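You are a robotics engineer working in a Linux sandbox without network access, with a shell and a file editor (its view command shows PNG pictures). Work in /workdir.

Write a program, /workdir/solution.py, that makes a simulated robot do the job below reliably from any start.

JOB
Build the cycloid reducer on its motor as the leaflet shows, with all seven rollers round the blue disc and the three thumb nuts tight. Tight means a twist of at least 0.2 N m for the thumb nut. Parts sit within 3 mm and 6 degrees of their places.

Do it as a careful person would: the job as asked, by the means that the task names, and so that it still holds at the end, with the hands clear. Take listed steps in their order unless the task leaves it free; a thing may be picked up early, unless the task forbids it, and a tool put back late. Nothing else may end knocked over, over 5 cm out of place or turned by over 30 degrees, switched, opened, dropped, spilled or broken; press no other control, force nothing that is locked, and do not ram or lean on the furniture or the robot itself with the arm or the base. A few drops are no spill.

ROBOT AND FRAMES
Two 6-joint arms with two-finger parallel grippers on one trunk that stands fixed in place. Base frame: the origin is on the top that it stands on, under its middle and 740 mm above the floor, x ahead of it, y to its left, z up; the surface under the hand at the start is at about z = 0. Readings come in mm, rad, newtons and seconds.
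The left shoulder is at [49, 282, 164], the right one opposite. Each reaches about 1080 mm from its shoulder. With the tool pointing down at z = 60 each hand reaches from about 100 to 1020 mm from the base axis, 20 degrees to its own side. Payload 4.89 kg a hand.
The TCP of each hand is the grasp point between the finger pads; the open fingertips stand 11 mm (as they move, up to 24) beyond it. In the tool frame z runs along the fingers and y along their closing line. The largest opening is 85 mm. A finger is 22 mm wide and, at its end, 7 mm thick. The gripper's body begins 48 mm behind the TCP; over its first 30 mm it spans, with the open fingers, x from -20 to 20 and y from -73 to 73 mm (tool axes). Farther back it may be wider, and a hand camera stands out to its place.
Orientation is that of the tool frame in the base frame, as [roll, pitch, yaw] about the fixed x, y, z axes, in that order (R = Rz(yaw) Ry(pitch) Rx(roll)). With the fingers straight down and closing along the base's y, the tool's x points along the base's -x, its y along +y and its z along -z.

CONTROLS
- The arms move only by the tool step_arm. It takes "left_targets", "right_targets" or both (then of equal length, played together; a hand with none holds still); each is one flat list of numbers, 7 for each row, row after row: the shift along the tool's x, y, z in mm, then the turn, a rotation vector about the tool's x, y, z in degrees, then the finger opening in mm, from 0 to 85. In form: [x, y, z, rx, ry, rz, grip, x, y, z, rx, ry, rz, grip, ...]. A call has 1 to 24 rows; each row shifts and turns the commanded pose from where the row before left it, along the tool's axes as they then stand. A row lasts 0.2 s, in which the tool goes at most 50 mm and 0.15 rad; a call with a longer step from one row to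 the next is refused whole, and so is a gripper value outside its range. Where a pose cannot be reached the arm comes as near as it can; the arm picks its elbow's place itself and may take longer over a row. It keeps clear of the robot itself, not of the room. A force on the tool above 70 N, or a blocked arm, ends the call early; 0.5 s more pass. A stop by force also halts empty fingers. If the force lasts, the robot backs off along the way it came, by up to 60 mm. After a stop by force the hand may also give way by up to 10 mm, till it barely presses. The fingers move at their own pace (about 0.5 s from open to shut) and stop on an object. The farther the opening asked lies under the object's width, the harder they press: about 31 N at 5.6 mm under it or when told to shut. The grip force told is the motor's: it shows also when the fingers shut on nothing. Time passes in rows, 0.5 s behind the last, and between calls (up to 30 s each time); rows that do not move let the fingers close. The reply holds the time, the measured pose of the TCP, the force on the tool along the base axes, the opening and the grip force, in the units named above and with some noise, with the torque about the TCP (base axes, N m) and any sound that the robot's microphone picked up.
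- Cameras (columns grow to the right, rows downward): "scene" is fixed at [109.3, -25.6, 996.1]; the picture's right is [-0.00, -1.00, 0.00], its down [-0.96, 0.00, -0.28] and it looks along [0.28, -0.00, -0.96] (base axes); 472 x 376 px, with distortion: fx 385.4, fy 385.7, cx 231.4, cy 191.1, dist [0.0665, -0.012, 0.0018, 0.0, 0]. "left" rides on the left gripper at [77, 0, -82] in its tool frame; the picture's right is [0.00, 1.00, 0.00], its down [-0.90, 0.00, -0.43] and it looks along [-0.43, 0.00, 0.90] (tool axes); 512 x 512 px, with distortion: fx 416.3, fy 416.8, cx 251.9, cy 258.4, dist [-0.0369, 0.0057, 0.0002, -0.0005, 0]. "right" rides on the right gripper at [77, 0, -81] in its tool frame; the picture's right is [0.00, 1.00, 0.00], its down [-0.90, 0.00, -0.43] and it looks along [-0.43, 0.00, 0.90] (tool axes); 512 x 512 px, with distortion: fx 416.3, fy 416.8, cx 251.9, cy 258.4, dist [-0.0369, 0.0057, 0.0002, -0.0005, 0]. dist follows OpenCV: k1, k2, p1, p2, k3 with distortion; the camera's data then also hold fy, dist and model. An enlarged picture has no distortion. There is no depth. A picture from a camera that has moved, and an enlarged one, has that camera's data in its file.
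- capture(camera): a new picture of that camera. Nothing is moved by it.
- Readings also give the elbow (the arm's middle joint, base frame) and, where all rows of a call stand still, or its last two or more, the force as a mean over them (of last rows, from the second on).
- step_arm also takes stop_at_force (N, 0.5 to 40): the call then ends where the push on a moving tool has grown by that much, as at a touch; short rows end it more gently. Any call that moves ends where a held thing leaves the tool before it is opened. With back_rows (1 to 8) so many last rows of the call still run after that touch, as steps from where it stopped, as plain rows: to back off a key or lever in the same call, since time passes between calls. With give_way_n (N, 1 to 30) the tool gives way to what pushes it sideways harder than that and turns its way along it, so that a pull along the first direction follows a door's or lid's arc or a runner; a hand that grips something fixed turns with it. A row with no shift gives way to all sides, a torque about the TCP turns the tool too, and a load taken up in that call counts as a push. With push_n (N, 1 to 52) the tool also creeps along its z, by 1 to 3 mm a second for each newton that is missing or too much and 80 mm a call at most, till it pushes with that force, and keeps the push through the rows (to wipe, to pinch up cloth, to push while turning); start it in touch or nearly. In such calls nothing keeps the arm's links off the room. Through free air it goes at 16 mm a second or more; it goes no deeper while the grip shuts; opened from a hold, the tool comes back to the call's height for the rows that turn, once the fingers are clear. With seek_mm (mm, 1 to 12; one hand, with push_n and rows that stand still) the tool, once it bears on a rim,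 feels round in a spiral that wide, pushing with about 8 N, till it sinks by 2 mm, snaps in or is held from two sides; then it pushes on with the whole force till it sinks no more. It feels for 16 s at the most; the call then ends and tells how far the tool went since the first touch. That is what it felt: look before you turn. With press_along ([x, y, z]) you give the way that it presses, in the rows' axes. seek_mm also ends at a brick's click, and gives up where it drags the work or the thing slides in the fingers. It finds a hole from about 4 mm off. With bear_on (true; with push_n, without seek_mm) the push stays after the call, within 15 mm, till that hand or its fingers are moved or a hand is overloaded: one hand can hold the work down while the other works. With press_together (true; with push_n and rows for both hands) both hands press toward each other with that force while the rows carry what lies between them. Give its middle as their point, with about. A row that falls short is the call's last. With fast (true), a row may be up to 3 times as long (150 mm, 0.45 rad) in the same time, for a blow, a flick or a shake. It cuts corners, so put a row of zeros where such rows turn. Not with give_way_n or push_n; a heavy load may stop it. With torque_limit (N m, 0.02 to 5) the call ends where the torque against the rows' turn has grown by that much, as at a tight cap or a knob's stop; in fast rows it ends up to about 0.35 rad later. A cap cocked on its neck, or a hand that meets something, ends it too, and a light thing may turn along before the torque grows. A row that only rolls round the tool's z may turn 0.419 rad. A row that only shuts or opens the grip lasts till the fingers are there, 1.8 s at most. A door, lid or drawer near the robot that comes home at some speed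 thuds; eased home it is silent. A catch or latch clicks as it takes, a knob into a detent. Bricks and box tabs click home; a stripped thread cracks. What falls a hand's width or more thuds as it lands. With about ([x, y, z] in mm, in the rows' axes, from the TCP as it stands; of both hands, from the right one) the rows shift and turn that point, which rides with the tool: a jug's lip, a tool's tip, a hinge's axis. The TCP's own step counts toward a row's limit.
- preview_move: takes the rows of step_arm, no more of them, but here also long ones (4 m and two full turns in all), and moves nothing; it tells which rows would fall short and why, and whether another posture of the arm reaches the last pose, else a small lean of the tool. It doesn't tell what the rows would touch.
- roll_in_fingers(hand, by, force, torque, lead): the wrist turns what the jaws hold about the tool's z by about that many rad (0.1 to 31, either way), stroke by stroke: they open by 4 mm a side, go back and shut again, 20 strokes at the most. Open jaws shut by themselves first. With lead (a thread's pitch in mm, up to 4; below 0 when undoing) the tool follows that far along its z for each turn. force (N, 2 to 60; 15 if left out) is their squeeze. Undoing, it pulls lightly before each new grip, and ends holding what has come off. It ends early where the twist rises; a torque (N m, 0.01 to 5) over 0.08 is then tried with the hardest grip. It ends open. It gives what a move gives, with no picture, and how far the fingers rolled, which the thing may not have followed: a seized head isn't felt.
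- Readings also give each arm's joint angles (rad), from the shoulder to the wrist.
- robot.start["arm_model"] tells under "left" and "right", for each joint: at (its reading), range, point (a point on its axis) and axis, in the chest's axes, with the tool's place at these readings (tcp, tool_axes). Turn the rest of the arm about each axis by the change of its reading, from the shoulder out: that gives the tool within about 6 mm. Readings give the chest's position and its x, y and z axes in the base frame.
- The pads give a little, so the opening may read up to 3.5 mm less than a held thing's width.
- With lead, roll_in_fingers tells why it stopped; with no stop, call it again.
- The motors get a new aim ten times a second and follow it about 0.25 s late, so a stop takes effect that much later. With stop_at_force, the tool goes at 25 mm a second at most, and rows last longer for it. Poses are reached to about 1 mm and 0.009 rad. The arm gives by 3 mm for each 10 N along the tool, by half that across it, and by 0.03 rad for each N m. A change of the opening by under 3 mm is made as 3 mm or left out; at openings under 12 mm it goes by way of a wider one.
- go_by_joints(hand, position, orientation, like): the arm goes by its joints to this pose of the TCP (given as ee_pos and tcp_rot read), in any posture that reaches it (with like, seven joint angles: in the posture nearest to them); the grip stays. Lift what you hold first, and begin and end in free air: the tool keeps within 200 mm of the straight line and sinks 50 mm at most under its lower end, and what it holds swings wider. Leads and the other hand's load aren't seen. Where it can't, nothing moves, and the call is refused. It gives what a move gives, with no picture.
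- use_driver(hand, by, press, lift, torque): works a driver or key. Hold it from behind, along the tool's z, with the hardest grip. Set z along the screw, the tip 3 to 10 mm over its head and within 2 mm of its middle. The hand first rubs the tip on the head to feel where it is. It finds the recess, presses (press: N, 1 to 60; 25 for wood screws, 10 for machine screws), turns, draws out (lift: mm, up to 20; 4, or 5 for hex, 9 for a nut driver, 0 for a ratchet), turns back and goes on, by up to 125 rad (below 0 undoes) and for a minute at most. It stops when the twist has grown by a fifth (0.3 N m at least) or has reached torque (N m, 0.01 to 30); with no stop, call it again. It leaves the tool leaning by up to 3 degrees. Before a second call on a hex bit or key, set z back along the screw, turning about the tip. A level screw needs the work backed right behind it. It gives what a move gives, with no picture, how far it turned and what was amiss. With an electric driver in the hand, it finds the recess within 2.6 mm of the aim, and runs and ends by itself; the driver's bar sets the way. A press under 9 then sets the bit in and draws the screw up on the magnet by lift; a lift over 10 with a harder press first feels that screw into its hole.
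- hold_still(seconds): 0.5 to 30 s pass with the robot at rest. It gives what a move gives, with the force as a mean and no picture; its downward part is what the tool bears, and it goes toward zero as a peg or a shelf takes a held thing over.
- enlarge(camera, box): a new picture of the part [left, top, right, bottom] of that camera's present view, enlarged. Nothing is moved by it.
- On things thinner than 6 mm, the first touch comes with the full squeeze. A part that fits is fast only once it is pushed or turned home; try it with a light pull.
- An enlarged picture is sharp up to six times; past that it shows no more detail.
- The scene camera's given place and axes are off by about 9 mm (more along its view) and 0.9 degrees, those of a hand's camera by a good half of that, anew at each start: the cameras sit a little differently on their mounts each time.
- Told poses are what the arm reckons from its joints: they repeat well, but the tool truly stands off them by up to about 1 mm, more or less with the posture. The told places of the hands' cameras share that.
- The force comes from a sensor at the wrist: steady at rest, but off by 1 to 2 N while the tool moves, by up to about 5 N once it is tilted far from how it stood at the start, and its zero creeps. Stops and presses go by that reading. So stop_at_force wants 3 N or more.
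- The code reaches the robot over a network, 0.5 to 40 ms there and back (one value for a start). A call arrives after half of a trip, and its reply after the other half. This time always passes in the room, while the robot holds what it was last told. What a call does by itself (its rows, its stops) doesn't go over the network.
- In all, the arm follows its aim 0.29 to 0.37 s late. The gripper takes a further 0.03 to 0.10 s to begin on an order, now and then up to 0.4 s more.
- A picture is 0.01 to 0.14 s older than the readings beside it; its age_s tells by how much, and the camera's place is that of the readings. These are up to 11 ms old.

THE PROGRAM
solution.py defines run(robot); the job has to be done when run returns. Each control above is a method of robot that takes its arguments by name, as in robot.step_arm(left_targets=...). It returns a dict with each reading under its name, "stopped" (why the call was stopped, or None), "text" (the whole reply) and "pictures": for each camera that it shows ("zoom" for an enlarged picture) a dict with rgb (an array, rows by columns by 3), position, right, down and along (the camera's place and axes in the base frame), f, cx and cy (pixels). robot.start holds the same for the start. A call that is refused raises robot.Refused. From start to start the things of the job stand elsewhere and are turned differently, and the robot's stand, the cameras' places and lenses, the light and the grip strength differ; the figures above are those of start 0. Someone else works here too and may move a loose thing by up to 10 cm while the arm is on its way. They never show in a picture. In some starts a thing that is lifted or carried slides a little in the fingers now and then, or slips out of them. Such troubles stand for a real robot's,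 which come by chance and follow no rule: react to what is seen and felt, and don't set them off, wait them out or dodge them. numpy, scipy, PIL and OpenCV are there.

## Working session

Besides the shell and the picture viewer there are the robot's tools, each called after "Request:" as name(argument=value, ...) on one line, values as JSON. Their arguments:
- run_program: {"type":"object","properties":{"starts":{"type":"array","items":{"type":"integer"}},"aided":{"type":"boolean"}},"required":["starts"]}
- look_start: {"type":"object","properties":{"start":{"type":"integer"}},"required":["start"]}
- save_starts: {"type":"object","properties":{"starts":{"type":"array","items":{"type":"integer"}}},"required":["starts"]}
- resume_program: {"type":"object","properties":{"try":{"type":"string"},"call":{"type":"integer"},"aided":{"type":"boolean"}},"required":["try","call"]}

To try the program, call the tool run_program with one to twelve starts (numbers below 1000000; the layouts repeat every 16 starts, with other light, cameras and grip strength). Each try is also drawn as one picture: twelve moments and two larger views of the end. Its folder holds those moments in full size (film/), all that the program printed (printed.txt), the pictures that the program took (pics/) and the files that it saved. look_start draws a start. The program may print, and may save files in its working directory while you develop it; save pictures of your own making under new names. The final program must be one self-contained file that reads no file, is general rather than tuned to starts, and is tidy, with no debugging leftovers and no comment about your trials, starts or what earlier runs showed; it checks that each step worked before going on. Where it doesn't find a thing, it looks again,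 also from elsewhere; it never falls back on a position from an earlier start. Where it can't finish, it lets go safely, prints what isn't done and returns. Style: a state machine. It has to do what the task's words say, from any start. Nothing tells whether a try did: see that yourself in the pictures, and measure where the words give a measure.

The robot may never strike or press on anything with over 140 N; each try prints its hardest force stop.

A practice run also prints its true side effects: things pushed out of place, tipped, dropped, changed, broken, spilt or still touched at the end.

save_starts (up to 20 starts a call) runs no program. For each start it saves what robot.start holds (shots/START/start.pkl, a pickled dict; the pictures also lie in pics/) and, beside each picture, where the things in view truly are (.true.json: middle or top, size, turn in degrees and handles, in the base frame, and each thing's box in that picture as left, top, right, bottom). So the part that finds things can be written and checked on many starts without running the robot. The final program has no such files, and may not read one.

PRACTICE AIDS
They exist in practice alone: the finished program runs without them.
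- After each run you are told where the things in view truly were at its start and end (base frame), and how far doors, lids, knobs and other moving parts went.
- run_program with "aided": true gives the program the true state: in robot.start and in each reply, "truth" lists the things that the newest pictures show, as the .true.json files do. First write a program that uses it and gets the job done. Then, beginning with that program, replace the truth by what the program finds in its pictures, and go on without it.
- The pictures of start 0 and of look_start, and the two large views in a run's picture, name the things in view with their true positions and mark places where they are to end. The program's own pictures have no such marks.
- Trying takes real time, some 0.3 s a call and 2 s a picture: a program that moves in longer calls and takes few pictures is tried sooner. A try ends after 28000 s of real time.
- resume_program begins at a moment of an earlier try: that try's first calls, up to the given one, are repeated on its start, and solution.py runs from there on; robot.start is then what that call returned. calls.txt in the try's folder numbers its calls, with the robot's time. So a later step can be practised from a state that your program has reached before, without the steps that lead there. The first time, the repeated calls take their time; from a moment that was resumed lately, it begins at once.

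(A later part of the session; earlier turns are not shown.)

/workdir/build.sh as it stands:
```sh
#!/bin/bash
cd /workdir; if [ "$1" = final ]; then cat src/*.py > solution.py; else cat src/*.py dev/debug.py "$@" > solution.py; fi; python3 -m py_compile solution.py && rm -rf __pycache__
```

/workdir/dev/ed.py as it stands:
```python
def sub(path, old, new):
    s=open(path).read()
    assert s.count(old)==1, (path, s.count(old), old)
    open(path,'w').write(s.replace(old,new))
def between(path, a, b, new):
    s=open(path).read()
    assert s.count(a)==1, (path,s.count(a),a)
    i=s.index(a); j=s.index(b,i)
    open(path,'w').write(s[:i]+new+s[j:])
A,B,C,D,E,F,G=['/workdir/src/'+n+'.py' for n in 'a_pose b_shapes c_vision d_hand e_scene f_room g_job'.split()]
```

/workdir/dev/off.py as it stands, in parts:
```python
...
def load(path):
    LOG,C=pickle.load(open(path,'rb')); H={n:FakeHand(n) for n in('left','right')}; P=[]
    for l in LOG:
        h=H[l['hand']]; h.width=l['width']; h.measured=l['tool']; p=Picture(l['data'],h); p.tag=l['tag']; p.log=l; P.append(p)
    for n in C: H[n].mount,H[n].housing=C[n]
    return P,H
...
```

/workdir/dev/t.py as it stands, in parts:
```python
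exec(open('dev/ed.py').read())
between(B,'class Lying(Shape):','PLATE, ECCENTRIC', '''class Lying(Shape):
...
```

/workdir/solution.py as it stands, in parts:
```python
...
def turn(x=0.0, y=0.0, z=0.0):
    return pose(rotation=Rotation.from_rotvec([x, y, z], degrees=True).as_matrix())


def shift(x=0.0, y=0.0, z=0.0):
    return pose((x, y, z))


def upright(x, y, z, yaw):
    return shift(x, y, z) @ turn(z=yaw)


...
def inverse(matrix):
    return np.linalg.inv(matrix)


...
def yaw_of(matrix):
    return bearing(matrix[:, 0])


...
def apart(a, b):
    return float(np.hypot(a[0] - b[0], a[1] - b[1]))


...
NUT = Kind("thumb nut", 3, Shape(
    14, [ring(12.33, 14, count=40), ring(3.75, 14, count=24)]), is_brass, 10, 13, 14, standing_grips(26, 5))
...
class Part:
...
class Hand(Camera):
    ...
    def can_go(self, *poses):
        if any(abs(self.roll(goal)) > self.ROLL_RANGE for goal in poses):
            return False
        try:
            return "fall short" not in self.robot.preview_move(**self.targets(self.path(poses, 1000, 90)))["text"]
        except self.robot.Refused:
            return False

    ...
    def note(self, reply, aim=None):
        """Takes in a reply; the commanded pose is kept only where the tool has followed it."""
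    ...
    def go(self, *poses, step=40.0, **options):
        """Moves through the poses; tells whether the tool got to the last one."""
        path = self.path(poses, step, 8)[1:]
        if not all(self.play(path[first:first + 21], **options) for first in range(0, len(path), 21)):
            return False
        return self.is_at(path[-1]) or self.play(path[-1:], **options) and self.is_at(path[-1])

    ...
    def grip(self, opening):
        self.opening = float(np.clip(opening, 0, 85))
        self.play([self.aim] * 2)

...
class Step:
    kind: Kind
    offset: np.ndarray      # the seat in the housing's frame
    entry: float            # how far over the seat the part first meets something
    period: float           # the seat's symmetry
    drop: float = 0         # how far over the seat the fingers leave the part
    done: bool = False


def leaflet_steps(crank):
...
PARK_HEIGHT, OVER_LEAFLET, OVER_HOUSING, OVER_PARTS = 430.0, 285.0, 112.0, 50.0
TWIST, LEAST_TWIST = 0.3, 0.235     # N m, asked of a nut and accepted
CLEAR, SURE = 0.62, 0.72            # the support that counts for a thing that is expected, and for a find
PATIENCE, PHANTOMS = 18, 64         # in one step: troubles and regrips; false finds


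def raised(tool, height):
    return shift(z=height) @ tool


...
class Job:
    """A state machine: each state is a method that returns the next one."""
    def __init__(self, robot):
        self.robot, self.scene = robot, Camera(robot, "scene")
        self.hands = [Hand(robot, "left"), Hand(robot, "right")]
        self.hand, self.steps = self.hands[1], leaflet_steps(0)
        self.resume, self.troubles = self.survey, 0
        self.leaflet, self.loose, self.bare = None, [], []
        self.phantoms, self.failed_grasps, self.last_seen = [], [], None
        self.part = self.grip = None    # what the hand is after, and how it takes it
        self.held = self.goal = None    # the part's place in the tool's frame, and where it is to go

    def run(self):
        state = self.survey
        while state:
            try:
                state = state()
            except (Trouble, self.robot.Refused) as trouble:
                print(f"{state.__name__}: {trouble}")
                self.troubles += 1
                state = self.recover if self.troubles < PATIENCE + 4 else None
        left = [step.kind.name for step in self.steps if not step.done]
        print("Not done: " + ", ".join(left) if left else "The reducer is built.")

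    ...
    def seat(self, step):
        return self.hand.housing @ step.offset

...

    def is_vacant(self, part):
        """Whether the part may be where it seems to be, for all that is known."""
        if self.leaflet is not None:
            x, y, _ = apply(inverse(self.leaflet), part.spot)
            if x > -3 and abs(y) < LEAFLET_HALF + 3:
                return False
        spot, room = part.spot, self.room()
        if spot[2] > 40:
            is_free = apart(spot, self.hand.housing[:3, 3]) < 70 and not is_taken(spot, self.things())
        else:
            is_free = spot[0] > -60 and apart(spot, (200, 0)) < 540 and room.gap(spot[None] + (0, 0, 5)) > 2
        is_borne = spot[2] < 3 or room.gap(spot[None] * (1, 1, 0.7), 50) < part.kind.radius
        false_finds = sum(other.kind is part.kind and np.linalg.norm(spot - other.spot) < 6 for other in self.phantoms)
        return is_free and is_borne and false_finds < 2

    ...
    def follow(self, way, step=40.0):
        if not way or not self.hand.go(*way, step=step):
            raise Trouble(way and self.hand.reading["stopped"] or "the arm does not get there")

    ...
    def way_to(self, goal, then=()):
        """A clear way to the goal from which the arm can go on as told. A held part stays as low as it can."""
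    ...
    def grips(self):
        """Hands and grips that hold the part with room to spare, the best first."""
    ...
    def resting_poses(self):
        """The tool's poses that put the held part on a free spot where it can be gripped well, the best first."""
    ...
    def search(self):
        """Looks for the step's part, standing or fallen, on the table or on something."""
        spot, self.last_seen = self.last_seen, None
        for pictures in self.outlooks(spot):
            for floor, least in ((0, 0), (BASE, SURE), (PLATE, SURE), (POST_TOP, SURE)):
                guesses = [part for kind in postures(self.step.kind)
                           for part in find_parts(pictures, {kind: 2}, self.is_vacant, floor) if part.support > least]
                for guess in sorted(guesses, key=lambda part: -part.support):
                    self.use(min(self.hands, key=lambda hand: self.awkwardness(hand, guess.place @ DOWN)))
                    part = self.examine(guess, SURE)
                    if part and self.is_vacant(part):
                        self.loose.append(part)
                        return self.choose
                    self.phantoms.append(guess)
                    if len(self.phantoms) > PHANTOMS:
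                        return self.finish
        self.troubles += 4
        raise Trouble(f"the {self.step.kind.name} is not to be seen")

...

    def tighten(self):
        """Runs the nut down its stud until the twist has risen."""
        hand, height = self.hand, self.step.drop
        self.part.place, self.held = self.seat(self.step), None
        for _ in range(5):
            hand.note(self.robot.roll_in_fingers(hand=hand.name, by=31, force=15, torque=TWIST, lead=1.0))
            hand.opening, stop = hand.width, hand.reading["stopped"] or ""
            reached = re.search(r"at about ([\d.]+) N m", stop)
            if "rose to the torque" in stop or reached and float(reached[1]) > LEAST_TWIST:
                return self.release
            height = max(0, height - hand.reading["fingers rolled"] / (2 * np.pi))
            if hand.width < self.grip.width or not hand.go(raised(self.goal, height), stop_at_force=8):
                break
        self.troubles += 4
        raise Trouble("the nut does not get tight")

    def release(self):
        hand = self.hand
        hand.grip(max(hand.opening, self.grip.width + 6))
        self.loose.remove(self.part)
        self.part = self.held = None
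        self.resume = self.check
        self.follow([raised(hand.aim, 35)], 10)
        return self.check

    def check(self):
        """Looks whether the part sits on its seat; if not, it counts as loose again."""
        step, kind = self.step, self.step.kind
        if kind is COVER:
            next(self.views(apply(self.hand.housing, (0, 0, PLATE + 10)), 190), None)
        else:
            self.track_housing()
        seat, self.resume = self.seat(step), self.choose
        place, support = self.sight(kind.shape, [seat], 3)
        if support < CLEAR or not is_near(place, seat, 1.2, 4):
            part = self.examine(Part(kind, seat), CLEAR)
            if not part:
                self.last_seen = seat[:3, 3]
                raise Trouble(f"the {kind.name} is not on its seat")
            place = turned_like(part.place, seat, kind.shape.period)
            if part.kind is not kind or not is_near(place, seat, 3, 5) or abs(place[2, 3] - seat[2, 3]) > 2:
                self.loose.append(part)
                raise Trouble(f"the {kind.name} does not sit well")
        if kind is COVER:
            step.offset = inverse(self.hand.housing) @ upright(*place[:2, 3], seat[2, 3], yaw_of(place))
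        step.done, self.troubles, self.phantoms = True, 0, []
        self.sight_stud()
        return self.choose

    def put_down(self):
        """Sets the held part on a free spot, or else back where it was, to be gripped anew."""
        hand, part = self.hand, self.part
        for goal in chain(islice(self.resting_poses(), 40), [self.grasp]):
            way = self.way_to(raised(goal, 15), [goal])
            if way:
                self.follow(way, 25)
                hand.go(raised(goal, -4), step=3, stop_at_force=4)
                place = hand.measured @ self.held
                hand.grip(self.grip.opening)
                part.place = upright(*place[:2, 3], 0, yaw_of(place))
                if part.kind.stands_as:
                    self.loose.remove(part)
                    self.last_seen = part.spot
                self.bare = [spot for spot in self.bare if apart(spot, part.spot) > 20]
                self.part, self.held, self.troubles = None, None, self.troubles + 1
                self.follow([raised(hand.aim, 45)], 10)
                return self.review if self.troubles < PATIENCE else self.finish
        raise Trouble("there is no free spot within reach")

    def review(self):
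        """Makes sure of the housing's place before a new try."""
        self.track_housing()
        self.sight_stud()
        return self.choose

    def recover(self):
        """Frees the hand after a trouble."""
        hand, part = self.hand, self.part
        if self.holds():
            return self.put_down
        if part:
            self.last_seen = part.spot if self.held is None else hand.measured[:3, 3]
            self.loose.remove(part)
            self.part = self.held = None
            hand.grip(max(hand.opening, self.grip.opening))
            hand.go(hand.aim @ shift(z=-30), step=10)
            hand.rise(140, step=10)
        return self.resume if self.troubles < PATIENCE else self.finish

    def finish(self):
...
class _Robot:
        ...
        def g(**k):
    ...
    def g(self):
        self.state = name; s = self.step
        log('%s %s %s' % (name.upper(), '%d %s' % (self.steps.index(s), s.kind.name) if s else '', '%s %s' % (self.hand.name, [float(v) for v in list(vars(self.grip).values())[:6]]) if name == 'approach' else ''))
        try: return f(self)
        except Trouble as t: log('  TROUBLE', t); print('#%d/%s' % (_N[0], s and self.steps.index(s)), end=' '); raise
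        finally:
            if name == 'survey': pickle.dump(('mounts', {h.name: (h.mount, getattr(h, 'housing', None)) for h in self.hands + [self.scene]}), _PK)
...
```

```bash
cd /workdir; python3 - <<'E'
exec(open('dev/ed.py').read())
sub(G,'''    done: bool = False
''','''    done: bool = False
    slack: bool = False     # a nut whose twist has not been felt
''')
sub(G,'''TWIST, LEAST_TWIST = 0.3, 0.235     # N m, asked of a nut and accepted
CLEAR, SURE = 0.62, 0.72            # the support that counts for a thing that is expected, and for a find
PATIENCE, PHANTOMS = 18, 64         # in one step: troubles and regrips; false finds
''','''TWISTS = 0.29, 0.29, 0.29, 0.25, 0.23, 0.23     # N m, asked of a nut call by call: the fingers may slip on it
LEAST_TWIST = 0.215
CLEAR, SURE = 0.62, 0.72        # the support that counts for a thing that is expected, and for a find
PATIENCE, STEP_TIME = 18, 1200  # for one step: troubles and regrips; seconds
''')
sub(G,'''        self.resume, self.troubles = self.survey, 0
''','''        self.resume, self.troubles, self.begun = self.survey, 0, robot.start["time"]
''')
sub(G,'''        left = [step.kind.name for step in self.steps if not step.done]
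''','''        left = ["tightening a nut" if step.done else step.kind.name
                for step in self.steps if step.slack or not step.done]
''')
sub(G,'''    def is_vacant(self, part):
''','''    def is_hopeless(self):
        return self.troubles >= PATIENCE or self.hand.reading["time"] - self.begun > STEP_TIME

    def is_vacant(self, part):
''')
sub(G,'''                    if len(self.phantoms) > PHANTOMS:
''','''                    if self.is_hopeless():
''')
between(G,'''    def tighten(self):''','''    def release(self):''','''    def tighten(self):
        """Runs the nut down its stud until the twist has risen."""
        hand, step, height = self.hand, self.step, self.step.drop
        self.part.place, self.held = self.seat(step), None
        for twist in TWISTS:
            hand.note(self.robot.roll_in_fingers(hand=hand.name, by=31, force=15, torque=twist, lead=1.0))
            hand.opening, stop = hand.width, hand.reading["stopped"] or ""
            reached = re.search(r"at about ([\\d.]+) N m", stop)
            step.slack = not ("rose to the torque" in stop or reached and float(reached[1]) > LEAST_TWIST)
            if not step.slack or hand.width < self.grip.width:
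                break
            height = max(0, height - hand.reading["fingers rolled"] / (2 * np.pi))
            hand.go(raised(self.goal, height), stop_at_force=8)
        return self.release

''')
sub(G,'''        step.done, self.troubles, self.phantoms = True, 0, []
''','''        step.done, self.troubles, self.phantoms, self.begun = True, 0, [], self.hand.reading["time"]
''')
between(G,'''    def put_down(self):''','''    def review(self):''','''    def put_down(self):
        """Sets the held part on a free spot, or else back where it was, or else right here, to be gripped anew."""
        hand, part = self.hand, self.part
        if not hand.can_go(raised(hand.aim, OVER_HOUSING)):
            hand.go(hand.aim @ shift(z=-45), step=10, stop_at_force=12)
        for goal in chain(islice(self.resting_poses(), 40), [self.grasp]):
            way = self.way_to(raised(goal, 15), [goal])
            if way:
                self.follow(way, 25)
                break
        else:
            goal = raised(hand.aim, -(hand.aim @ self.held)[2, 3])
        hand.go(raised(goal, -4), step=3, stop_at_force=4)
        place = hand.measured @ self.held
        hand.grip(self.grip.opening)
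        part.place = upright(*place[:2, 3], 0, yaw_of(place))
        if part.kind.stands_as:
            self.loose.remove(part)
            self.last_seen = part.spot
        self.bare = [spot for spot in self.bare if apart(spot, part.spot) > 20]
        self.part, self.held, self.troubles = None, None, self.troubles + 1
        self.follow([raised(hand.aim, 45)], 10)
        return self.finish if self.is_hopeless() else self.review

''')
sub(G,'''        return self.resume if self.troubles < PATIENCE else self.finish
''','''        return self.finish if self.is_hopeless() else self.resume
''')
E
./build.sh final; grep -n "PHANTOMS\|TWIST\b" solution.py; awk 'length>120' solution.py; python3 - <<'E'
import pickle
s=pickle.load(open('/workdir/shots/3000/start.pkl','rb')); print(s['time'], type(s['time']))
E
cat dev/t_plan.py | head -40; sed -n 1,25p solution.py
```

```text
971:LEAST_TWIST = 0.215
1437:            step.slack = not ("rose to the torque" in stop or reached and float(reached[1]) > LEAST_TWIST)
0.0 <class 'float'>
exec(open('/workdir/dev/off.py').read())
class R:
    start=pickle.load(open('/workdir/shots/7/start.pkl','rb')); Refused=KeyError
    def preview_move(s,**k): return {'text':''}
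j=Job(R())
for h in j.hands: h.housing=upright(300,-75,0,20)
j.loose=[Part(HOLDER,upright(233,100,0,0)),Part(NUT,upright(185,-176,0,0))]
j.bare=[np.array((x,y,0.)) for x in range(210,511,25) for y in range(-325,326,25) if y>200 or y<-200]
for kind,z,xy in ((LYING_NUT,0,(410,-175)),(CAM_BEARING,11,(300+49*np.cos(.9),-75+49*np.sin(.9))),(ROLLER,0,(200,-250)),(LYING_FLANGE,0,(348,-238))):
    j.part=Part(kind,upright(*xy,z,0)); t=time.time(); g=j.grips(); print(kind.name,len(g),j.is_vacant(j.part),time.time()-t)
    if g:
        j.hand,j.grip=g[0]; j.hand.aim=j.grasp; print(vars(j.grip)['tilt'],j.grip.aside,j.way_out()[:3,3]); j.held=inverse(j.grip.tool)@j.grip.foot
        t=time.time(); r=list(islice(j.resting_poses(),3)); print([( (p@j.held)[:3,3].round(),round(yaw_of(p@j.held))) for p in r],time.time()-t); t=time.time(); print(bool(j.way_to(raised(r[0],15),[r[0]])),time.time()-t); j.held=None
import re
from collections import Counter
from dataclasses import dataclass, field
from itertools import chain, islice, product
from typing import Callable

import cv2
import numpy as np
from scipy import ndimage
from scipy.spatial.transform import Rotation


# ---------------------------------------------------------------- poses (4 x 4, mm and degrees)

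def pose(position=(0, 0, 0), rotation=np.eye(3)):
    matrix = np.eye(4)
    matrix[:3, :3], matrix[:3, 3] = rotation, position
    return matrix


def turn(x=0.0, y=0.0, z=0.0):
    return pose(rotation=Rotation.from_rotvec([x, y, z], degrees=True).as_matrix())


def shift(x=0.0, y=0.0, z=0.0):
```

```bash
cd /workdir; cat > dev/t_smoke.py <<'E'
exec(open('/workdir/solution.py').read())
import pickle
class R:
    start=pickle.load(open('/workdir/shots/7/start.pkl','rb')); Refused=KeyError; block=False; texts=[]
    def preview_move(s,**k): return {'text':'fall short' if s.block else ''}
    def rep(s,T,w,**k):
        r=dict(s.start); r.update({'right_ee_pos':T[:3,3],'right_tcp_rot':Rotation.from_matrix(T[:3,:3]).as_euler('xyz'),'right_grip_width':w,'stopped':None,'text':'','time':5.0}); r.update(k); return r
    def step_arm(s,right_targets,**k):
        T=j.hand.aim
        for r in np.reshape(right_targets,(-1,7)): T=T@shift(*r[:3])@turn(*r[3:6])
        print('  step',T[:3,3].round(),r[6],k); return s.rep(T,r[6])
    def roll_in_fingers(s,**k):
        print('  roll',k); return s.rep(j.hand.aim,38.4,stopped=s.texts.pop(0),**{'fingers rolled':18.3})
for block in (False,True):
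    j=Job(R()); j.robot.block=block
    for h in j.hands: h.housing=upright(300,-75,0,20)
    j.bare=[np.array((x,y,0.)) for x in range(210,511,25) for y in range(-325,326,25) if y>200 or y<-200]
    j.part=Part(NUT,upright(84,-308,0,0)); j.loose=[j.part]
    j.grip=next(g for g in NUT.grips if (g.yaw,g.tilt)==(60,45)); j.hand.aim=raised(j.grasp,9.5); j.held=inverse(j.grip.tool); j.hand.opening=18
    p=j.part; print(j.put_down().__name__, p.spot)
for texts in ([None,None,'the twist at the wrist rose to the torque asked for'],[None]*6,[None,'it turns too hard, or the strokes slip, at about 0.24 N m']):
    j=Job(R()); j.robot.texts=texts
    for h in j.hands: h.housing=upright(300,-75,0,20)
    for s in j.steps[:13]: s.done=True
    j.part=Part(NUT,upright(84,-308,0,0)); j.grip=NUT.grips[0]; j.goal=j.seat(j.step)@j.grip.tool; j.hand.aim=raised(j.goal,6.5)
    print(j.tighten().__name__, j.step.slack, j.is_hopeless())
E
python3 dev/t_smoke.py 2>&1 | tail -50; python3 -m pyflakes solution.py 2>&1 | head; mkdir -p dev/v7; cp src/*.py dev/v7/
```

```text
Traceback (most recent call last):
  File "/workdir/dev/t_smoke.py", line 20, in <module>
    p=j.part; print(j.put_down().__name__, p.spot)
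                    ~~~~~~~~~~^^
  File "<string>", line 1482, in put_down
  File "<string>", line 1279, in resting_poses
  File "<string>", line 890, in gripper
TypeError: 'bool' object is not callable
python3.13: No module named pyflakes
```

```bash
cd /workdir; sed -i 's/for block in/for blk in/; s/j.robot.block=block/j.robot.block=blk/' dev/t_smoke.py; python3 dev/t_smoke.py 2>&1 | tail -50
```

```text
  step [ 246. -222.   42.] 18.0 {}
  step [ 246. -222.   23.] 18.0 {'stop_at_force': 4}
  step [ 246. -222.   23.] 31.0 {}
  step [ 246. -222.   68.] 31.0 {}
review [ 235. -225.    0.]
  step [ 106. -270.   68.] 18.0 {'stop_at_force': 12}
  step [ 106. -270.   23.] 18.0 {'stop_at_force': 4}
  step [ 106. -270.   23.] 31.0 {}
  step [ 106. -270.   68.] 31.0 {}
review [  99.90990258 -280.44324039    0.        ]
  roll {'hand': 'right', 'by': 31, 'force': 15, 'torque': 0.29, 'lead': 1.0}
  step [279. -19. 116.] 38.4 {'stop_at_force': 8}
  roll {'hand': 'right', 'by': 31, 'force': 15, 'torque': 0.29, 'lead': 1.0}
  step [279. -19. 113.] 38.4 {'stop_at_force': 8}
  roll {'hand': 'right', 'by': 31, 'force': 15, 'torque': 0.29, 'lead': 1.0}
release False False
  roll {'hand': 'right', 'by': 31, 'force': 15, 'torque': 0.29, 'lead': 1.0}
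  step [279. -19. 116.] 38.4 {'stop_at_force': 8}
  roll {'hand': 'right', 'by': 31, 'force': 15, 'torque': 0.29, 'lead': 1.0}
  step [279. -19. 113.] 38.4 {'stop_at_force': 8}
  roll {'hand': 'right', 'by': 31, 'force': 15, 'torque': 0.29, 'lead': 1.0}
  step [279. -19. 113.] 38.4 {'stop_at_force': 8}
  roll {'hand': 'right', 'by': 31, 'force': 15, 'torque': 0.25, 'lead': 1.0}
  step [279. -19. 113.] 38.4 {'stop_at_force': 8}
  roll {'hand': 'right', 'by': 31, 'force': 15, 'torque': 0.23, 'lead': 1.0}
  step [279. -19. 113.] 38.4 {'stop_at_force': 8}
  roll {'hand': 'right', 'by': 31, 'force': 15, 'torque': 0.23, 'lead': 1.0}
  step [279. -19. 113.] 38.4 {'stop_at_force': 8}
release True False
  roll {'hand': 'right', 'by': 31, 'force': 15, 'torque': 0.29, 'lead': 1.0}
  step [279. -19. 116.] 38.4 {'stop_at_force': 8}
  roll {'hand': 'right', 'by': 31, 'force': 15, 'torque': 0.29, 'lead': 1.0}
release False False
```

Request:
run_program(starts=[200,201,202,203,204,205,206,207,208,209])

```text
start 200: the program ran to its end; ended at 1041 s after 476 calls; force stops 0; side effects: none; picture: runs/033_start200/film.png
truly, at the start (base frame, mm): reducer housing middle [296.0, 46.0, 46.0], turned -88.0 degrees; eccentric cam middle [33.0, -199.0, 6.0], turned 64.0 degrees; cam bearing middle [195.0, -269.0, 6.0], turned 70.0 degrees; lobed disc middle [359.0, -108.0, 5.0], turned -14.0 degrees; steel roller middle [194.0, 21.0, 15.0], turned -90.0 degrees; steel roller middle [269.0, 370.0, 15.0], turned -61.0 degrees; steel roller middle [118.0, -28.0, 15.0], turned 62.0 degrees; steel roller middle [408.0, 140.0, 15.0], turned 145.0 degrees; steel roller middle [357.0, 148.0, 15.0], turned 73.0 degrees; steel roller middle [167.0, -40.0, 15.0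], turned -166.0 degrees; steel roller middle [100.0, 57.0, 15.0], turned -51.0 degrees; output flange middle [318.0, -196.0, 20.0], turned -138.0 degrees; reducer cover middle [466.0, 340.0, 8.0], turned -5.0 degrees; output bearing middle [160.0, -160.0, 6.0], turned 12.0 degrees; thumb nut middle [310.0, 285.0, 7.0], turned -179.0 degrees; thumb nut middle [426.0, -259.0, 7.0], turned 53.0 degrees
truly, at the end (base frame, mm): reducer housing middle [296.0, 47.0, 46.0], turned -89.0 degrees; steel roller middle [276.0, 76.0, 63.0], turned 130.0 degrees; output flange middle [291.0, 47.0, 80.0], turned -89.0 degrees; reducer cover middle [305.0, 46.0, 86.0], turned -89.0 degrees; output bearing middle [291.0, 46.0, 90.0], turned 28.0 degrees; thumb nut middle [350.0, 47.0, 91.0], turned 124.0 degrees; thumb nut middle [261.0, -6.0, 91.0], turned 70.0 degrees; thumb nut middle [260.0, 98.0, 91.0], turned -42.0 degrees; roller holder middle [233.0, 200.0, 7.0], turned -90.0 degrees; reducer leaflet middle [583.0, -36.0, 133.0], turned -90.0 degrees
The reducer is built.

start 201: the program ran to its end; ended at 1119 s after 523 calls; force stops 0; side effects: none; picture: runs/033_start201/film.png
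truly, at the start (base frame, mm): reducer housing middle [281.0, -47.0, 46.0], turned -87.0 degrees; eccentric cam middle [301.0, -189.0, 6.0], turned 16.0 degrees; cam bearing middle [120.0, -239.0, 6.0], turned -5.0 degrees; lobed disc middle [467.0, -343.0, 5.0], turned -14.0 degrees; steel roller middle [245.0, -204.0, 15.0], turned -178.0 degrees; steel roller middle [390.0, 74.0, 15.0], turned 12.0 degrees; steel roller middle [130.0, -146.0, 15.0], turned -153.0 degrees; steel roller middle [443.0, -118.0, 15.0], turned 131.0 degrees; steel roller middle [436.0, 24.0, 15.0], turned 97.0 degrees; steel roller middle [203.0, 237.0, 15.0], turned 138.0 degrees; steel roller middle [399.0, 43.0, 15.0], turned 150.0 degrees; output flange middle [71.0, -141.0, 20.0], turned -95.0 degrees; reducer cover middle [390.0, 202.0, 8.0], turned -156.0 degrees; output bearing middle [368.0, -233.0, 6.0], turned -147.0 degrees; thumb nut middle [98.0, -62.0, 7.0], turned -77.0 degrees; thumb nut middle [390.0, -44.0, 7.0], turned -7.0 degrees
truly, at the end (base frame, mm): reducer housing middle [280.0, -48.0, 46.0], turned -87.0 degrees; steel roller middle [250.0, -70.0, 63.0], turned 130.0 degrees; output flange middle [274.0, -48.0, 80.0], turned -87.0 degrees; reducer cover middle [268.0, -61.0, 86.0], turned 153.0 degrees; output bearing middle [274.0, -49.0, 90.0], turned -115.0 degrees; thumb nut middle [247.0, -102.0, 91.0], turned -155.0 degrees; thumb nut middle [242.0, 2.0, 91.0], turned -145.0 degrees; thumb nut middle [334.0, -46.0, 91.0], turned -32.0 degrees; roller holder middle [233.0, 100.0, 7.0], turned -90.0 degrees; reducer leaflet middle [598.0, 34.0, 133.0], turned -87.0 degrees
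approach: the cam bearing is not where it was
The reducer is built.

start 202: the program ran to its end; ended at 1402 s after 787 calls; force stops 0; side effects: none; picture: runs/033_start202/film.png
truly, at the start (base frame, mm): reducer housing middle [283.0, -23.0, 46.0], turned -93.0 degrees; cam bearing middle [462.0, -116.0, 6.0], turned -118.0 degrees; lobed disc middle [161.0, -207.0, 5.0], turned 108.0 degrees; steel roller middle [283.0, 316.0, 15.0], turned 145.0 degrees; steel roller middle [385.0, 291.0, 15.0], turned 174.0 degrees; output flange middle [406.0, -212.0, 20.0], turned 113.0 degrees; reducer cover middle [407.0, 160.0, 8.0], turned 3.0 degrees; output bearing middle [282.0, -141.0, 6.0], turned 63.0 degrees; thumb nut middle [349.0, -125.0, 7.0], turned 130.0 degrees; thumb nut middle [415.0, -16.0, 7.0], turned -44.0 degrees; thumb nut middle [103.0, -296.0, 7.0], turned 26.0 degrees; reducer leaflet middle [597.0, 30.0, 133.0], turned -90.0 degrees
truly, at the end (base frame, mm): reducer housing middle [281.0, -25.0, 46.0], turned -93.0 degrees; output flange middle [276.0, -25.0, 80.0], turned 147.0 degrees; reducer cover middle [270.0, -12.0, 86.0], turned 27.0 degrees; output bearing middle [276.0, -25.0, 90.0], turned 30.0 degrees; thumb nut middle [336.0, -28.0, 91.0], turned 144.0 degrees; thumb nut middle [249.0, 29.0, 91.0], turned -65.0 degrees; thumb nut middle [243.0, -75.0, 91.0], turned -19.0 degrees; roller holder middle [233.0, 200.0, 7.0], turned -90.0 degrees; reducer leaflet middle [597.0, 30.0, 133.0], turned -90.0 degrees
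align: the eccentric cam has slid in the fingers
approach: the eccentric cam is not where it was
carry: stopped in row 11 (left hand): the held thing left the tool; the commanded pose is now the measured one
The reducer is built.

start 203: the program ran to its end; ended at 1081 s after 468 calls; force stops 0; side effects: none; picture: runs/033_start203/film.png
truly, at the start (base frame, mm): reducer housing middle [324.0, -16.0, 46.0], turned 160.0 degrees; eccentric cam middle [211.0, -156.0, 6.0], turned 139.0 degrees; cam bearing middle [348.0, -341.0, 6.0], turned -138.0 degrees; lobed disc middle [137.0, -13.0, 5.0], turned -59.0 degrees; steel roller middle [475.0, 221.0, 15.0], turned 154.0 degrees; steel roller middle [431.0, -82.0, 15.0], turned 58.0 degrees; steel roller middle [293.0, 298.0, 15.0], turned -96.0 degrees; output flange middle [350.0, -239.0, 20.0], turned 51.0 degrees; reducer cover middle [358.0, 206.0, 8.0], turned 97.0 degrees; output bearing middle [269.0, -191.0, 6.0], turned -6.0 degrees; thumb nut middle [330.0, 104.0, 7.0], turned 114.0 degrees; thumb nut middle [422.0, -322.0, 7.0], turned 81.0 degrees; thumb nut middle [102.0, -221.0, 7.0], turned -58.0 degrees; reducer leaflet middle [615.0, -12.0, 133.0], turned -87.0 degrees; relay middle [330.0, 453.0, 24.0], turned 0.0 degrees; relay middle [330.0, 517.0, 24.0], turned -90.0 degrees
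truly, at the end (base frame, mm): reducer housing middle [322.0, -16.0, 46.0], turned 159.0 degrees; steel roller middle [293.0, 0.0, 63.0], turned 118.0 degrees; steel roller middle [313.0, 20.0, 63.0], turned -147.0 degrees; output flange middle [324.0, -11.0, 80.0], turned 100.0 degrees; reducer cover middle [315.0, 0.0, 86.0], turned 39.0 degrees; output bearing middle [324.0, -12.0, 90.0], turned 18.0 degrees; thumb nut middle [302.0, -67.0, 91.0], turned 81.0 degrees; thumb nut middle [383.0, -2.0, 91.0], turned 90.0 degrees; thumb nut middle [286.0, 35.0, 91.0], turned -51.0 degrees; roller holder middle [233.0, 150.0, 7.0], turned -90.0 degrees; reducer leaflet middle [615.0, -12.0, 133.0], turned -87.0 degrees
The reducer is built.

start 204: the program ran to its end; ended at 1165 s after 538 calls; force stops 0; side effects: none; picture: runs/033_start204/film.png
truly, at the start (base frame, mm): reducer housing middle [352.0, -40.0, 46.0], turned -179.0 degrees; cam bearing middle [300.0, -385.0, 6.0], turned 168.0 degrees; lobed disc middle [191.0, -65.0, 5.0], turned -101.0 degrees; steel roller middle [426.0, 82.0, 15.0], turned -35.0 degrees; output flange middle [302.0, -199.0, 20.0], turned -76.0 degrees; reducer cover middle [333.0, 258.0, 8.0], turned 155.0 degrees; output bearing middle [440.0, -311.0, 6.0], turned 2.0 degrees; thumb nut middle [450.0, -451.0, 7.0], turned -144.0 degrees; thumb nut middle [294.0, -276.0, 7.0], turned -147.0 degrees; reducer leaflet middle [578.0, -52.0, 133.0], turned -88.0 degrees; relay middle [330.0, 403.0, 24.0], turned 0.0 degrees; relay middle [330.0, 467.0, 24.0], turned -90.0 degrees; terminal block middle [273.0, 403.0, 20.0], turned -90.0 degrees
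truly, at the end (base frame, mm): reducer housing middle [350.0, -41.0, 46.0], turned -180.0 degrees; steel roller middle [379.0, -21.0, 63.0], turned -65.0 degrees; output flange middle [350.0, -36.0, 80.0], turned -59.0 degrees; reducer cover middle [351.0, -51.0, 86.0], turned -180.0 degrees; output bearing middle [350.0, -36.0, 90.0], turned 32.0 degrees; thumb nut middle [402.0, -6.0, 91.0], turned -103.0 degrees; thumb nut middle [350.0, -96.0, 91.0], turned -138.0 degrees; thumb nut middle [298.0, -6.0, 91.0], turned -119.0 degrees; reducer leaflet middle [578.0, -52.0, 133.0], turned -88.0 degrees; roller holder middle [233.0, 100.0, 7.0], turned -90.0 degrees
The reducer is built.

start 205: the program ran to its end; ended at 1422 s after 591 calls; force stops 0; side effects: none; picture: runs/033_start205/film.png
truly, at the start (base frame, mm): reducer housing middle [293.0, 80.0, 46.0], turned -90.0 degrees; eccentric cam middle [431.0, -95.0, 6.0], turned -166.0 degrees; cam bearing middle [465.0, 45.0, 6.0], turned -4.0 degrees; lobed disc middle [397.0, -33.0, 5.0], turned 173.0 degrees; steel roller middle [137.0, 249.0, 15.0], turned 44.0 degrees; steel roller middle [193.0, 126.0, 15.0], turned -176.0 degrees; steel roller middle [435.0, 200.0, 15.0], turned 165.0 degrees; steel roller middle [141.0, 193.0, 15.0], turned 113.0 degrees; steel roller middle [356.0, 218.0, 15.0], turned -141.0 degrees; steel roller middle [387.0, 156.0, 15.0], turned -1.0 degrees; steel roller middle [129.0, -3.0, 15.0], turned -147.0 degrees; output flange middle [129.0, -177.0, 20.0], turned 146.0 degrees; reducer cover middle [379.0, 348.0, 8.0], turned 97.0 degrees; output bearing middle [368.0, -198.0, 6.0], turned 178.0 degrees; thumb nut middle [317.0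, -166.0, 7.0], turned 73.0 degrees; thumb nut middle [277.0, -45.0, 7.0], turned 125.0 degrees
truly, at the end (base frame, mm): reducer housing middle [292.0, 81.0, 46.0], turned -91.0 degrees; steel roller middle [260.0, 60.0, 63.0], turned 106.0 degrees; reducer cover middle [279.0, 93.0, 86.0], turned 29.0 degrees; thumb nut middle [255.0, 29.0, 91.0], turned -151.0 degrees; reducer leaflet middle [603.0, 63.0, 133.0], turned -88.0 degrees
carry: stopped in row 7 (left hand): the held thing left the tool; the commanded pose is now the measured one
The reducer is built.

start 206: the program ran to its end; ended at 1287 s after 496 calls; force stops 0; side effects: none; picture: runs/033_start206/film.png
truly, at the start (base frame, mm): reducer housing middle [190.0, 61.0, 46.0], turned 13.0 degrees; eccentric cam middle [292.0, -117.0, 6.0], turned 48.0 degrees; cam bearing middle [138.0, -205.0, 6.0], turned 58.0 degrees; lobed disc middle [438.0, -120.0, 5.0], turned 146.0 degrees; steel roller middle [333.0, 123.0, 15.0], turned 102.0 degrees; steel roller middle [229.0, -115.0, 15.0], turned -136.0 degrees; steel roller middle [417.0, 74.0, 15.0], turned 71.0 degrees; steel roller middle [449.0, 88.0, 15.0], turned 135.0 degrees; steel roller middle [285.0, -80.0, 15.0], turned -131.0 degrees; steel roller middle [368.0, -13.0, 15.0], turned 20.0 degrees; output flange middle [398.0, -274.0, 20.0], turned -158.0 degrees; reducer cover middle [360.0, 285.0, 8.0], turned 0.0 degrees; output bearing middle [66.0, -73.0, 6.0], turned 67.0 degrees; thumb nut middle [318.0, -239.0, 7.0], turned -20.0 degrees; thumb nut middle [365.0, -72.0, 7.0], turned -165.0 degrees; thumb nut middle [337.0, 55.0, 7.0], turned -68.0 degrees
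truly, at the end (base frame, mm): reducer housing middle [188.0, 63.0, 46.0], turned 12.0 degrees; steel roller middle [175.0, 87.0, 63.0], turned -7.0 degrees; steel roller middle [189.0, 25.0, 63.0], turned 102.0 degrees; output flange middle [189.0, 58.0, 80.0], turned -108.0 degrees; reducer cover middle [203.0, 54.0, 86.0], turned -108.0 degrees; output bearing middle [189.0, 58.0, 90.0], turned 123.0 degrees; thumb nut middle [246.0, 39.0, 91.0], turned 1.0 degrees; thumb nut middle [176.0, 116.0, 91.0], turned 164.0 degrees; thumb nut middle [144.0, 17.0, 91.0], turned -123.0 degrees; roller holder middle [233.0, 250.0, 7.0], turned -90.0 degrees
The reducer is built.

start 207: the program ran to its end; ended at 1007 s after 461 calls; force stops 0; side effects: none; picture: runs/033_start207/film.png
truly, at the start (base frame, mm): reducer housing middle [312.0, -68.0, 46.0], turned -93.0 degrees; eccentric cam middle [401.0, 25.0, 6.0], turned 75.0 degrees; cam bearing middle [148.0, -97.0, 6.0], turned -47.0 degrees; lobed disc middle [311.0, -238.0, 5.0], turned -92.0 degrees; steel roller middle [110.0, -56.0, 15.0], turned 46.0 degrees; steel roller middle [96.0, 84.0, 15.0], turned -174.0 degrees; steel roller middle [410.0, -36.0, 15.0], turned 21.0 degrees; steel roller middle [212.0, -194.0, 15.0], turned 144.0 degrees; steel roller middle [377.0, -165.0, 15.0], turned -137.0 degrees; steel roller middle [214.0, -42.0, 15.0], turned -102.0 degrees; steel roller middle [79.0, -149.0, 15.0], turned -161.0 degrees; output flange middle [401.0, -374.0, 20.0], turned -58.0 degrees; reducer cover middle [398.0, 226.0, 8.0], turned -25.0 degrees; output bearing middle [390.0, -295.0, 6.0], turned 82.0 degrees; thumb nut middle [380.0, -470.0, 7.0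], turned -64.0 degrees; thumb nut middle [452.0, -77.0, 7.0], turned -79.0 degrees
truly, at the end (base frame, mm): reducer housing middle [311.0, -69.0, 46.0], turned -93.0 degrees; output flange middle [305.0, -69.0, 80.0], turned -33.0 degrees; reducer cover middle [320.0, -70.0, 86.0], turned -93.0 degrees; output bearing middle [305.0, -69.0, 90.0], turned 123.0 degrees; thumb nut middle [273.0, -119.0, 91.0], turned -36.0 degrees; thumb nut middle [277.0, -15.0, 91.0], turned -110.0 degrees; thumb nut middle [365.0, -71.0, 91.0], turned 141.0 degrees; roller holder middle [233.0, 100.0, 7.0], turned -90.0 degrees; reducer leaflet middle [596.0, -64.0, 133.0], turned -91.0 degrees
The reducer is built.

start 208: the program ran to its end; ended at 1244 s after 561 calls; force stops 0; side effects: none; picture: runs/033_start208/film.png
truly, at the start (base frame, mm): reducer housing middle [301.0, -78.0, 46.0], turned 9.0 degrees; eccentric cam middle [92.0, -222.0, 6.0], turned -167.0 degrees; cam bearing middle [555.0, -180.0, 6.0], turned 137.0 degrees; lobed disc middle [403.0, -321.0, 5.0], turned 45.0 degrees; steel roller middle [143.0, 79.0, 15.0], turned 6.0 degrees; steel roller middle [438.0, 120.0, 15.0], turned 156.0 degrees; steel roller middle [220.0, 309.0, 15.0], turned 96.0 degrees; steel roller middle [262.0, 292.0, 15.0], turned 43.0 degrees; steel roller middle [400.0, 89.0, 15.0], turned 2.0 degrees; steel roller middle [434.0, 86.0, 15.0], turned 95.0 degrees; steel roller middle [385.0, 49.0, 15.0], turned -180.0 degrees; output flange middle [116.0, -118.0, 20.0], turned -6.0 degrees; reducer cover middle [392.0, 250.0, 8.0], turned 92.0 degrees; output bearing middle [297.0, -319.0, 6.0], turned 86.0 degrees; thumb nut middle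 [186.0, -129.0, 7.0], turned -178.0 degrees; thumb nut middle [351.0, -188.0, 7.0], turned -45.0 degrees
truly, at the end (base frame, mm): reducer housing middle [299.0, -78.0, 46.0], turned 9.0 degrees; steel roller middle [316.0, -55.0, 63.0], turned -165.0 degrees; steel roller middle [269.0, -74.0, 63.0], turned 40.0 degrees; steel roller middle [298.0, -116.0, 63.0], turned 109.0 degrees; output flange middle [300.0, -83.0, 80.0], turned -51.0 degrees; reducer cover middle [298.0, -69.0, 86.0], turned 9.0 degrees; output bearing middle [300.0, -83.0, 90.0], turned 141.0 degrees; thumb nut middle [290.0, -24.0, 91.0], turned 152.0 degrees; thumb nut middle [356.0, -105.0, 91.0], turned -120.0 degrees; thumb nut middle [254.0, -121.0, 91.0], turned -7.0 degrees; reducer leaflet middle [607.0, 73.0, 133.0], turned -92.0 degrees; roller holder middle [233.0, 200.0, 7.0], turned -90.0 degrees
carry: stopped in row 6 (right hand): the held thing left the tool; the commanded pose is now the measured one
align: the roller has slid in the fingers
The reducer is built.

start 209: the program ran to its end; ended at 1028 s after 455 calls; force stops 0; side effects: none; picture: runs/033_start209/film.png
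truly, at the start (base frame, mm): reducer housing middle [277.0, -114.0, 46.0], turned 165.0 degrees; eccentric cam middle [151.0, -212.0, 6.0], turned -63.0 degrees; cam bearing middle [299.0, -241.0, 6.0], turned -128.0 degrees; lobed disc middle [325.0, -398.0, 5.0], turned 108.0 degrees; steel roller middle [462.0, -65.0, 15.0], turned 141.0 degrees; steel roller middle [312.0, 106.0, 15.0], turned 127.0 degrees; steel roller middle [457.0, 24.0, 15.0], turned 141.0 degrees; steel roller middle [260.0, 262.0, 15.0], turned 161.0 degrees; steel roller middle [165.0, 154.0, 15.0], turned 60.0 degrees; steel roller middle [407.0, -100.0, 15.0], turned -136.0 degrees; steel roller middle [382.0, -16.0, 15.0], turned -156.0 degrees; output flange middle [26.0, -147.0, 20.0], turned 70.0 degrees; reducer cover middle [410.0, 157.0, 8.0], turned 104.0 degrees; output bearing middle [418.0, -282.0, 6.0], turned -74.0 degrees; thumb nut middle [433.0, -171.0, 7.0], turned 6.0 degrees; thumb nut middle [342.0, -311.0, 7.0], turned -177.0 degrees
truly, at the end (base frame, mm): reducer housing middle [275.0, -115.0, 46.0], turned 165.0 degrees; steel roller middle [264.0, -79.0, 63.0], turned 66.0 degrees; steel roller middle [250.0, -130.0, 63.0], turned 171.0 degrees; output flange middle [277.0, -110.0, 80.0], turned 45.0 degrees; reducer cover middle [266.0, -99.0, 86.0], turned 45.0 degrees; output bearing middle [277.0, -109.0, 90.0], turned -45.0 degrees; thumb nut middle [261.0, -168.0, 91.0], turned -8.0 degrees; thumb nut middle [335.0, -94.0, 91.0], turned -176.0 degrees; thumb nut middle [234.0, -68.0, 91.0], turned 169.0 degrees; roller holder middle [233.0, 100.0, 7.0], turned -90.0 degrees; reducer leaflet middle [605.0, -108.0, 133.0], turned -91.0 degrees
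The reducer is built.
```

View /workdir/runs/033_start205/film.png

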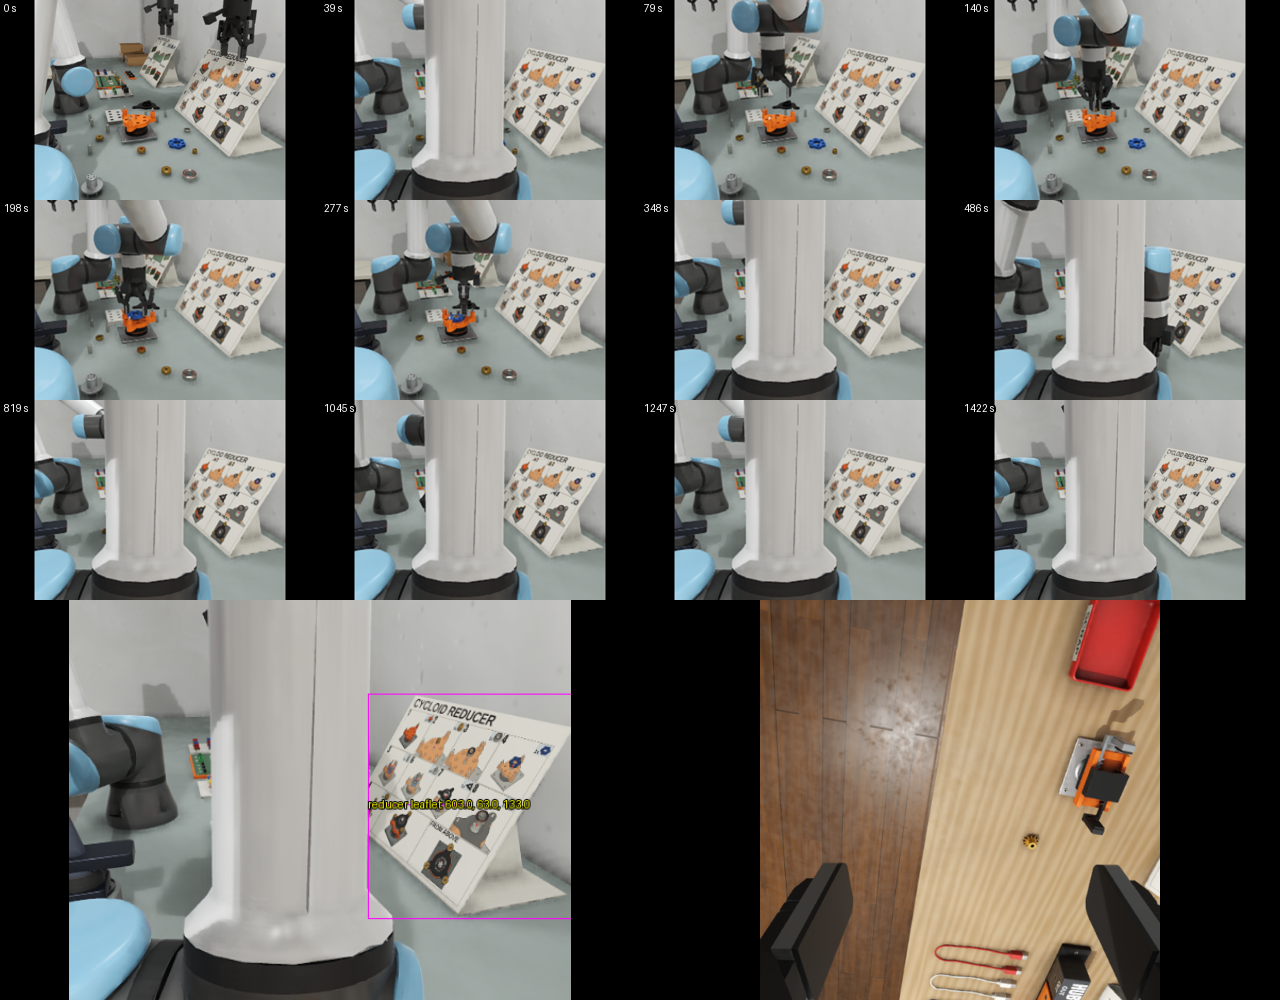

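```bash
cd /workdir; ls runs/033_start205 runs/033_start205/film; ls runs/033_start205/pics | tail -8; tail -12 runs/033_start205/calls.txt | cut -c1-260; for r in 200 201 202 203 204 205 206 207 208 209; do echo == $r; grep roll_in runs/033_start$r/calls.txt | cut -c1-200; done
```

```text
runs/033_start205:
calls.txt
film
film.png
pics
printed.txt
solution.py

runs/033_start205/film:
00_0s.png
01_39s.png
02_79s.png
03_140s.png
04_198s.png
05_277s.png
06_348s.png
07_486s.png
08_819s.png
09_1045s.png
10_1247s.png
11_1422s.png
620_zoom.json
620_zoom.png
624_zoom.json
624_zoom.png
644_zoom.json
644_zoom.png
645_zoom.json
645_zoom.png
580 1310.5 s roll_in_fingers
581 1312.9 s step_arm
582 1400.2 s roll_in_fingers
583 1403.2 s step_arm
584 1414.9 s roll_in_fingers
585 1416.1 s step_arm
586 1417.8 s step_arm
587 1417.8 s preview_move
588 1419.8 s step_arm
589 1419.9 s enlarge
590 1420.0 s enlarge
591 1421.6 s step_arm
== 200
405 569.9 s roll_in_fingers
407 637.8 s roll_in_fingers
409 667.7 s roll_in_fingers
432 755.2 s roll_in_fingers
434 823.0 s roll_in_fingers
436 842.0 s roll_in_fingers
465 946.9 s roll_in_fingers
467 1015.0 s roll_in_fingers
469 1034.2 s roll_in_fingers
== 201
431 642.0 s roll_in_fingers
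433 710.4 s roll_in_fingers
435 729.7 s roll_in_fingers
458 819.7 s roll_in_fingers
460 888.0 s roll_in_fingers
462 907.1 s roll_in_fingers
512 1025.4 s roll_in_fingers
514 1093.2 s roll_in_fingers
516 1112.3 s roll_in_fingers
== 202
703 926.7 s roll_in_fingers
705 995.1 s roll_in_fingers
707 1013.8 s roll_in_fingers
730 1103.2 s roll_in_fingers
732 1171.1 s roll_in_fingers
734 1200.0 s roll_in_fingers
776 1309.7 s roll_in_fingers
778 1376.3 s roll_in_fingers
780 1395.1 s roll_in_fingers
== 203
397 587.1 s roll_in_fingers
399 657.4 s roll_in_fingers
401 677.0 s roll_in_fingers
424 770.6 s roll_in_fingers
426 841.2 s roll_in_fingers
428 861.1 s roll_in_fingers
457 971.2 s roll_in_fingers
459 1041.8 s roll_in_fingers
461 1074.1 s roll_in_fingers
== 204
446 630.2 s roll_in_fingers
448 699.1 s roll_in_fingers
450 754.6 s roll_in_fingers
474 848.0 s roll_in_fingers
476 916.4 s roll_in_fingers
478 938.5 s roll_in_fingers
527 1057.3 s roll_in_fingers
529 1126.2 s roll_in_fingers
531 1157.6 s roll_in_fingers
== 205
423 625.8 s roll_in_fingers
425 692.5 s roll_in_fingers
427 731.1 s roll_in_fingers
450 818.7 s roll_in_fingers
452 886.0 s roll_in_fingers
454 940.1 s roll_in_fingers
576 1178.8 s roll_in_fingers
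578 1246.5 s roll_in_fingers
580 1310.5 s roll_in_fingers
582 1400.2 s roll_in_fingers
584 1414.9 s roll_in_fingers
== 206
420 620.1 s roll_in_fingers
422 689.4 s roll_in_fingers
424 777.5 s roll_in_fingers
426 839.5 s roll_in_fingers
428 856.6 s roll_in_fingers
451 941.9 s roll_in_fingers
453 1009.8 s roll_in_fingers
455 1032.2 s roll_in_fingers
485 1138.6 s roll_in_fingers
487 1207.1 s roll_in_fingers
489 1280.0 s roll_in_fingers
== 207
396 571.2 s roll_in_fingers
398 637.6 s roll_in_fingers
400 656.1 s roll_in_fingers
423 742.4 s roll_in_fingers
425 808.7 s roll_in_fingers
427 827.3 s roll_in_fingers
450 914.7 s roll_in_fingers
452 981.6 s roll_in_fingers
454 1000.1 s roll_in_fingers
== 208
494 715.1 s roll_in_fingers
496 783.9 s roll_in_fingers
498 816.7 s roll_in_fingers
521 904.8 s roll_in_fingers
523 975.2 s roll_in_fingers
525 1045.8 s roll_in_fingers
527 1060.6 s roll_in_fingers
550 1148.6 s roll_in_fingers
552 1217.5 s roll_in_fingers
554 1237.1 s roll_in_fingers
== 209
390 571.6 s roll_in_fingers
392 641.5 s roll_in_fingers
394 661.3 s roll_in_fingers
417 749.1 s roll_in_fingers
419 820.2 s roll_in_fingers
421 840.7 s roll_in_fingers
444 930.9 s roll_in_fingers
446 1002.0 s roll_in_fingers
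448 1021.6 s roll_in_fingers
```

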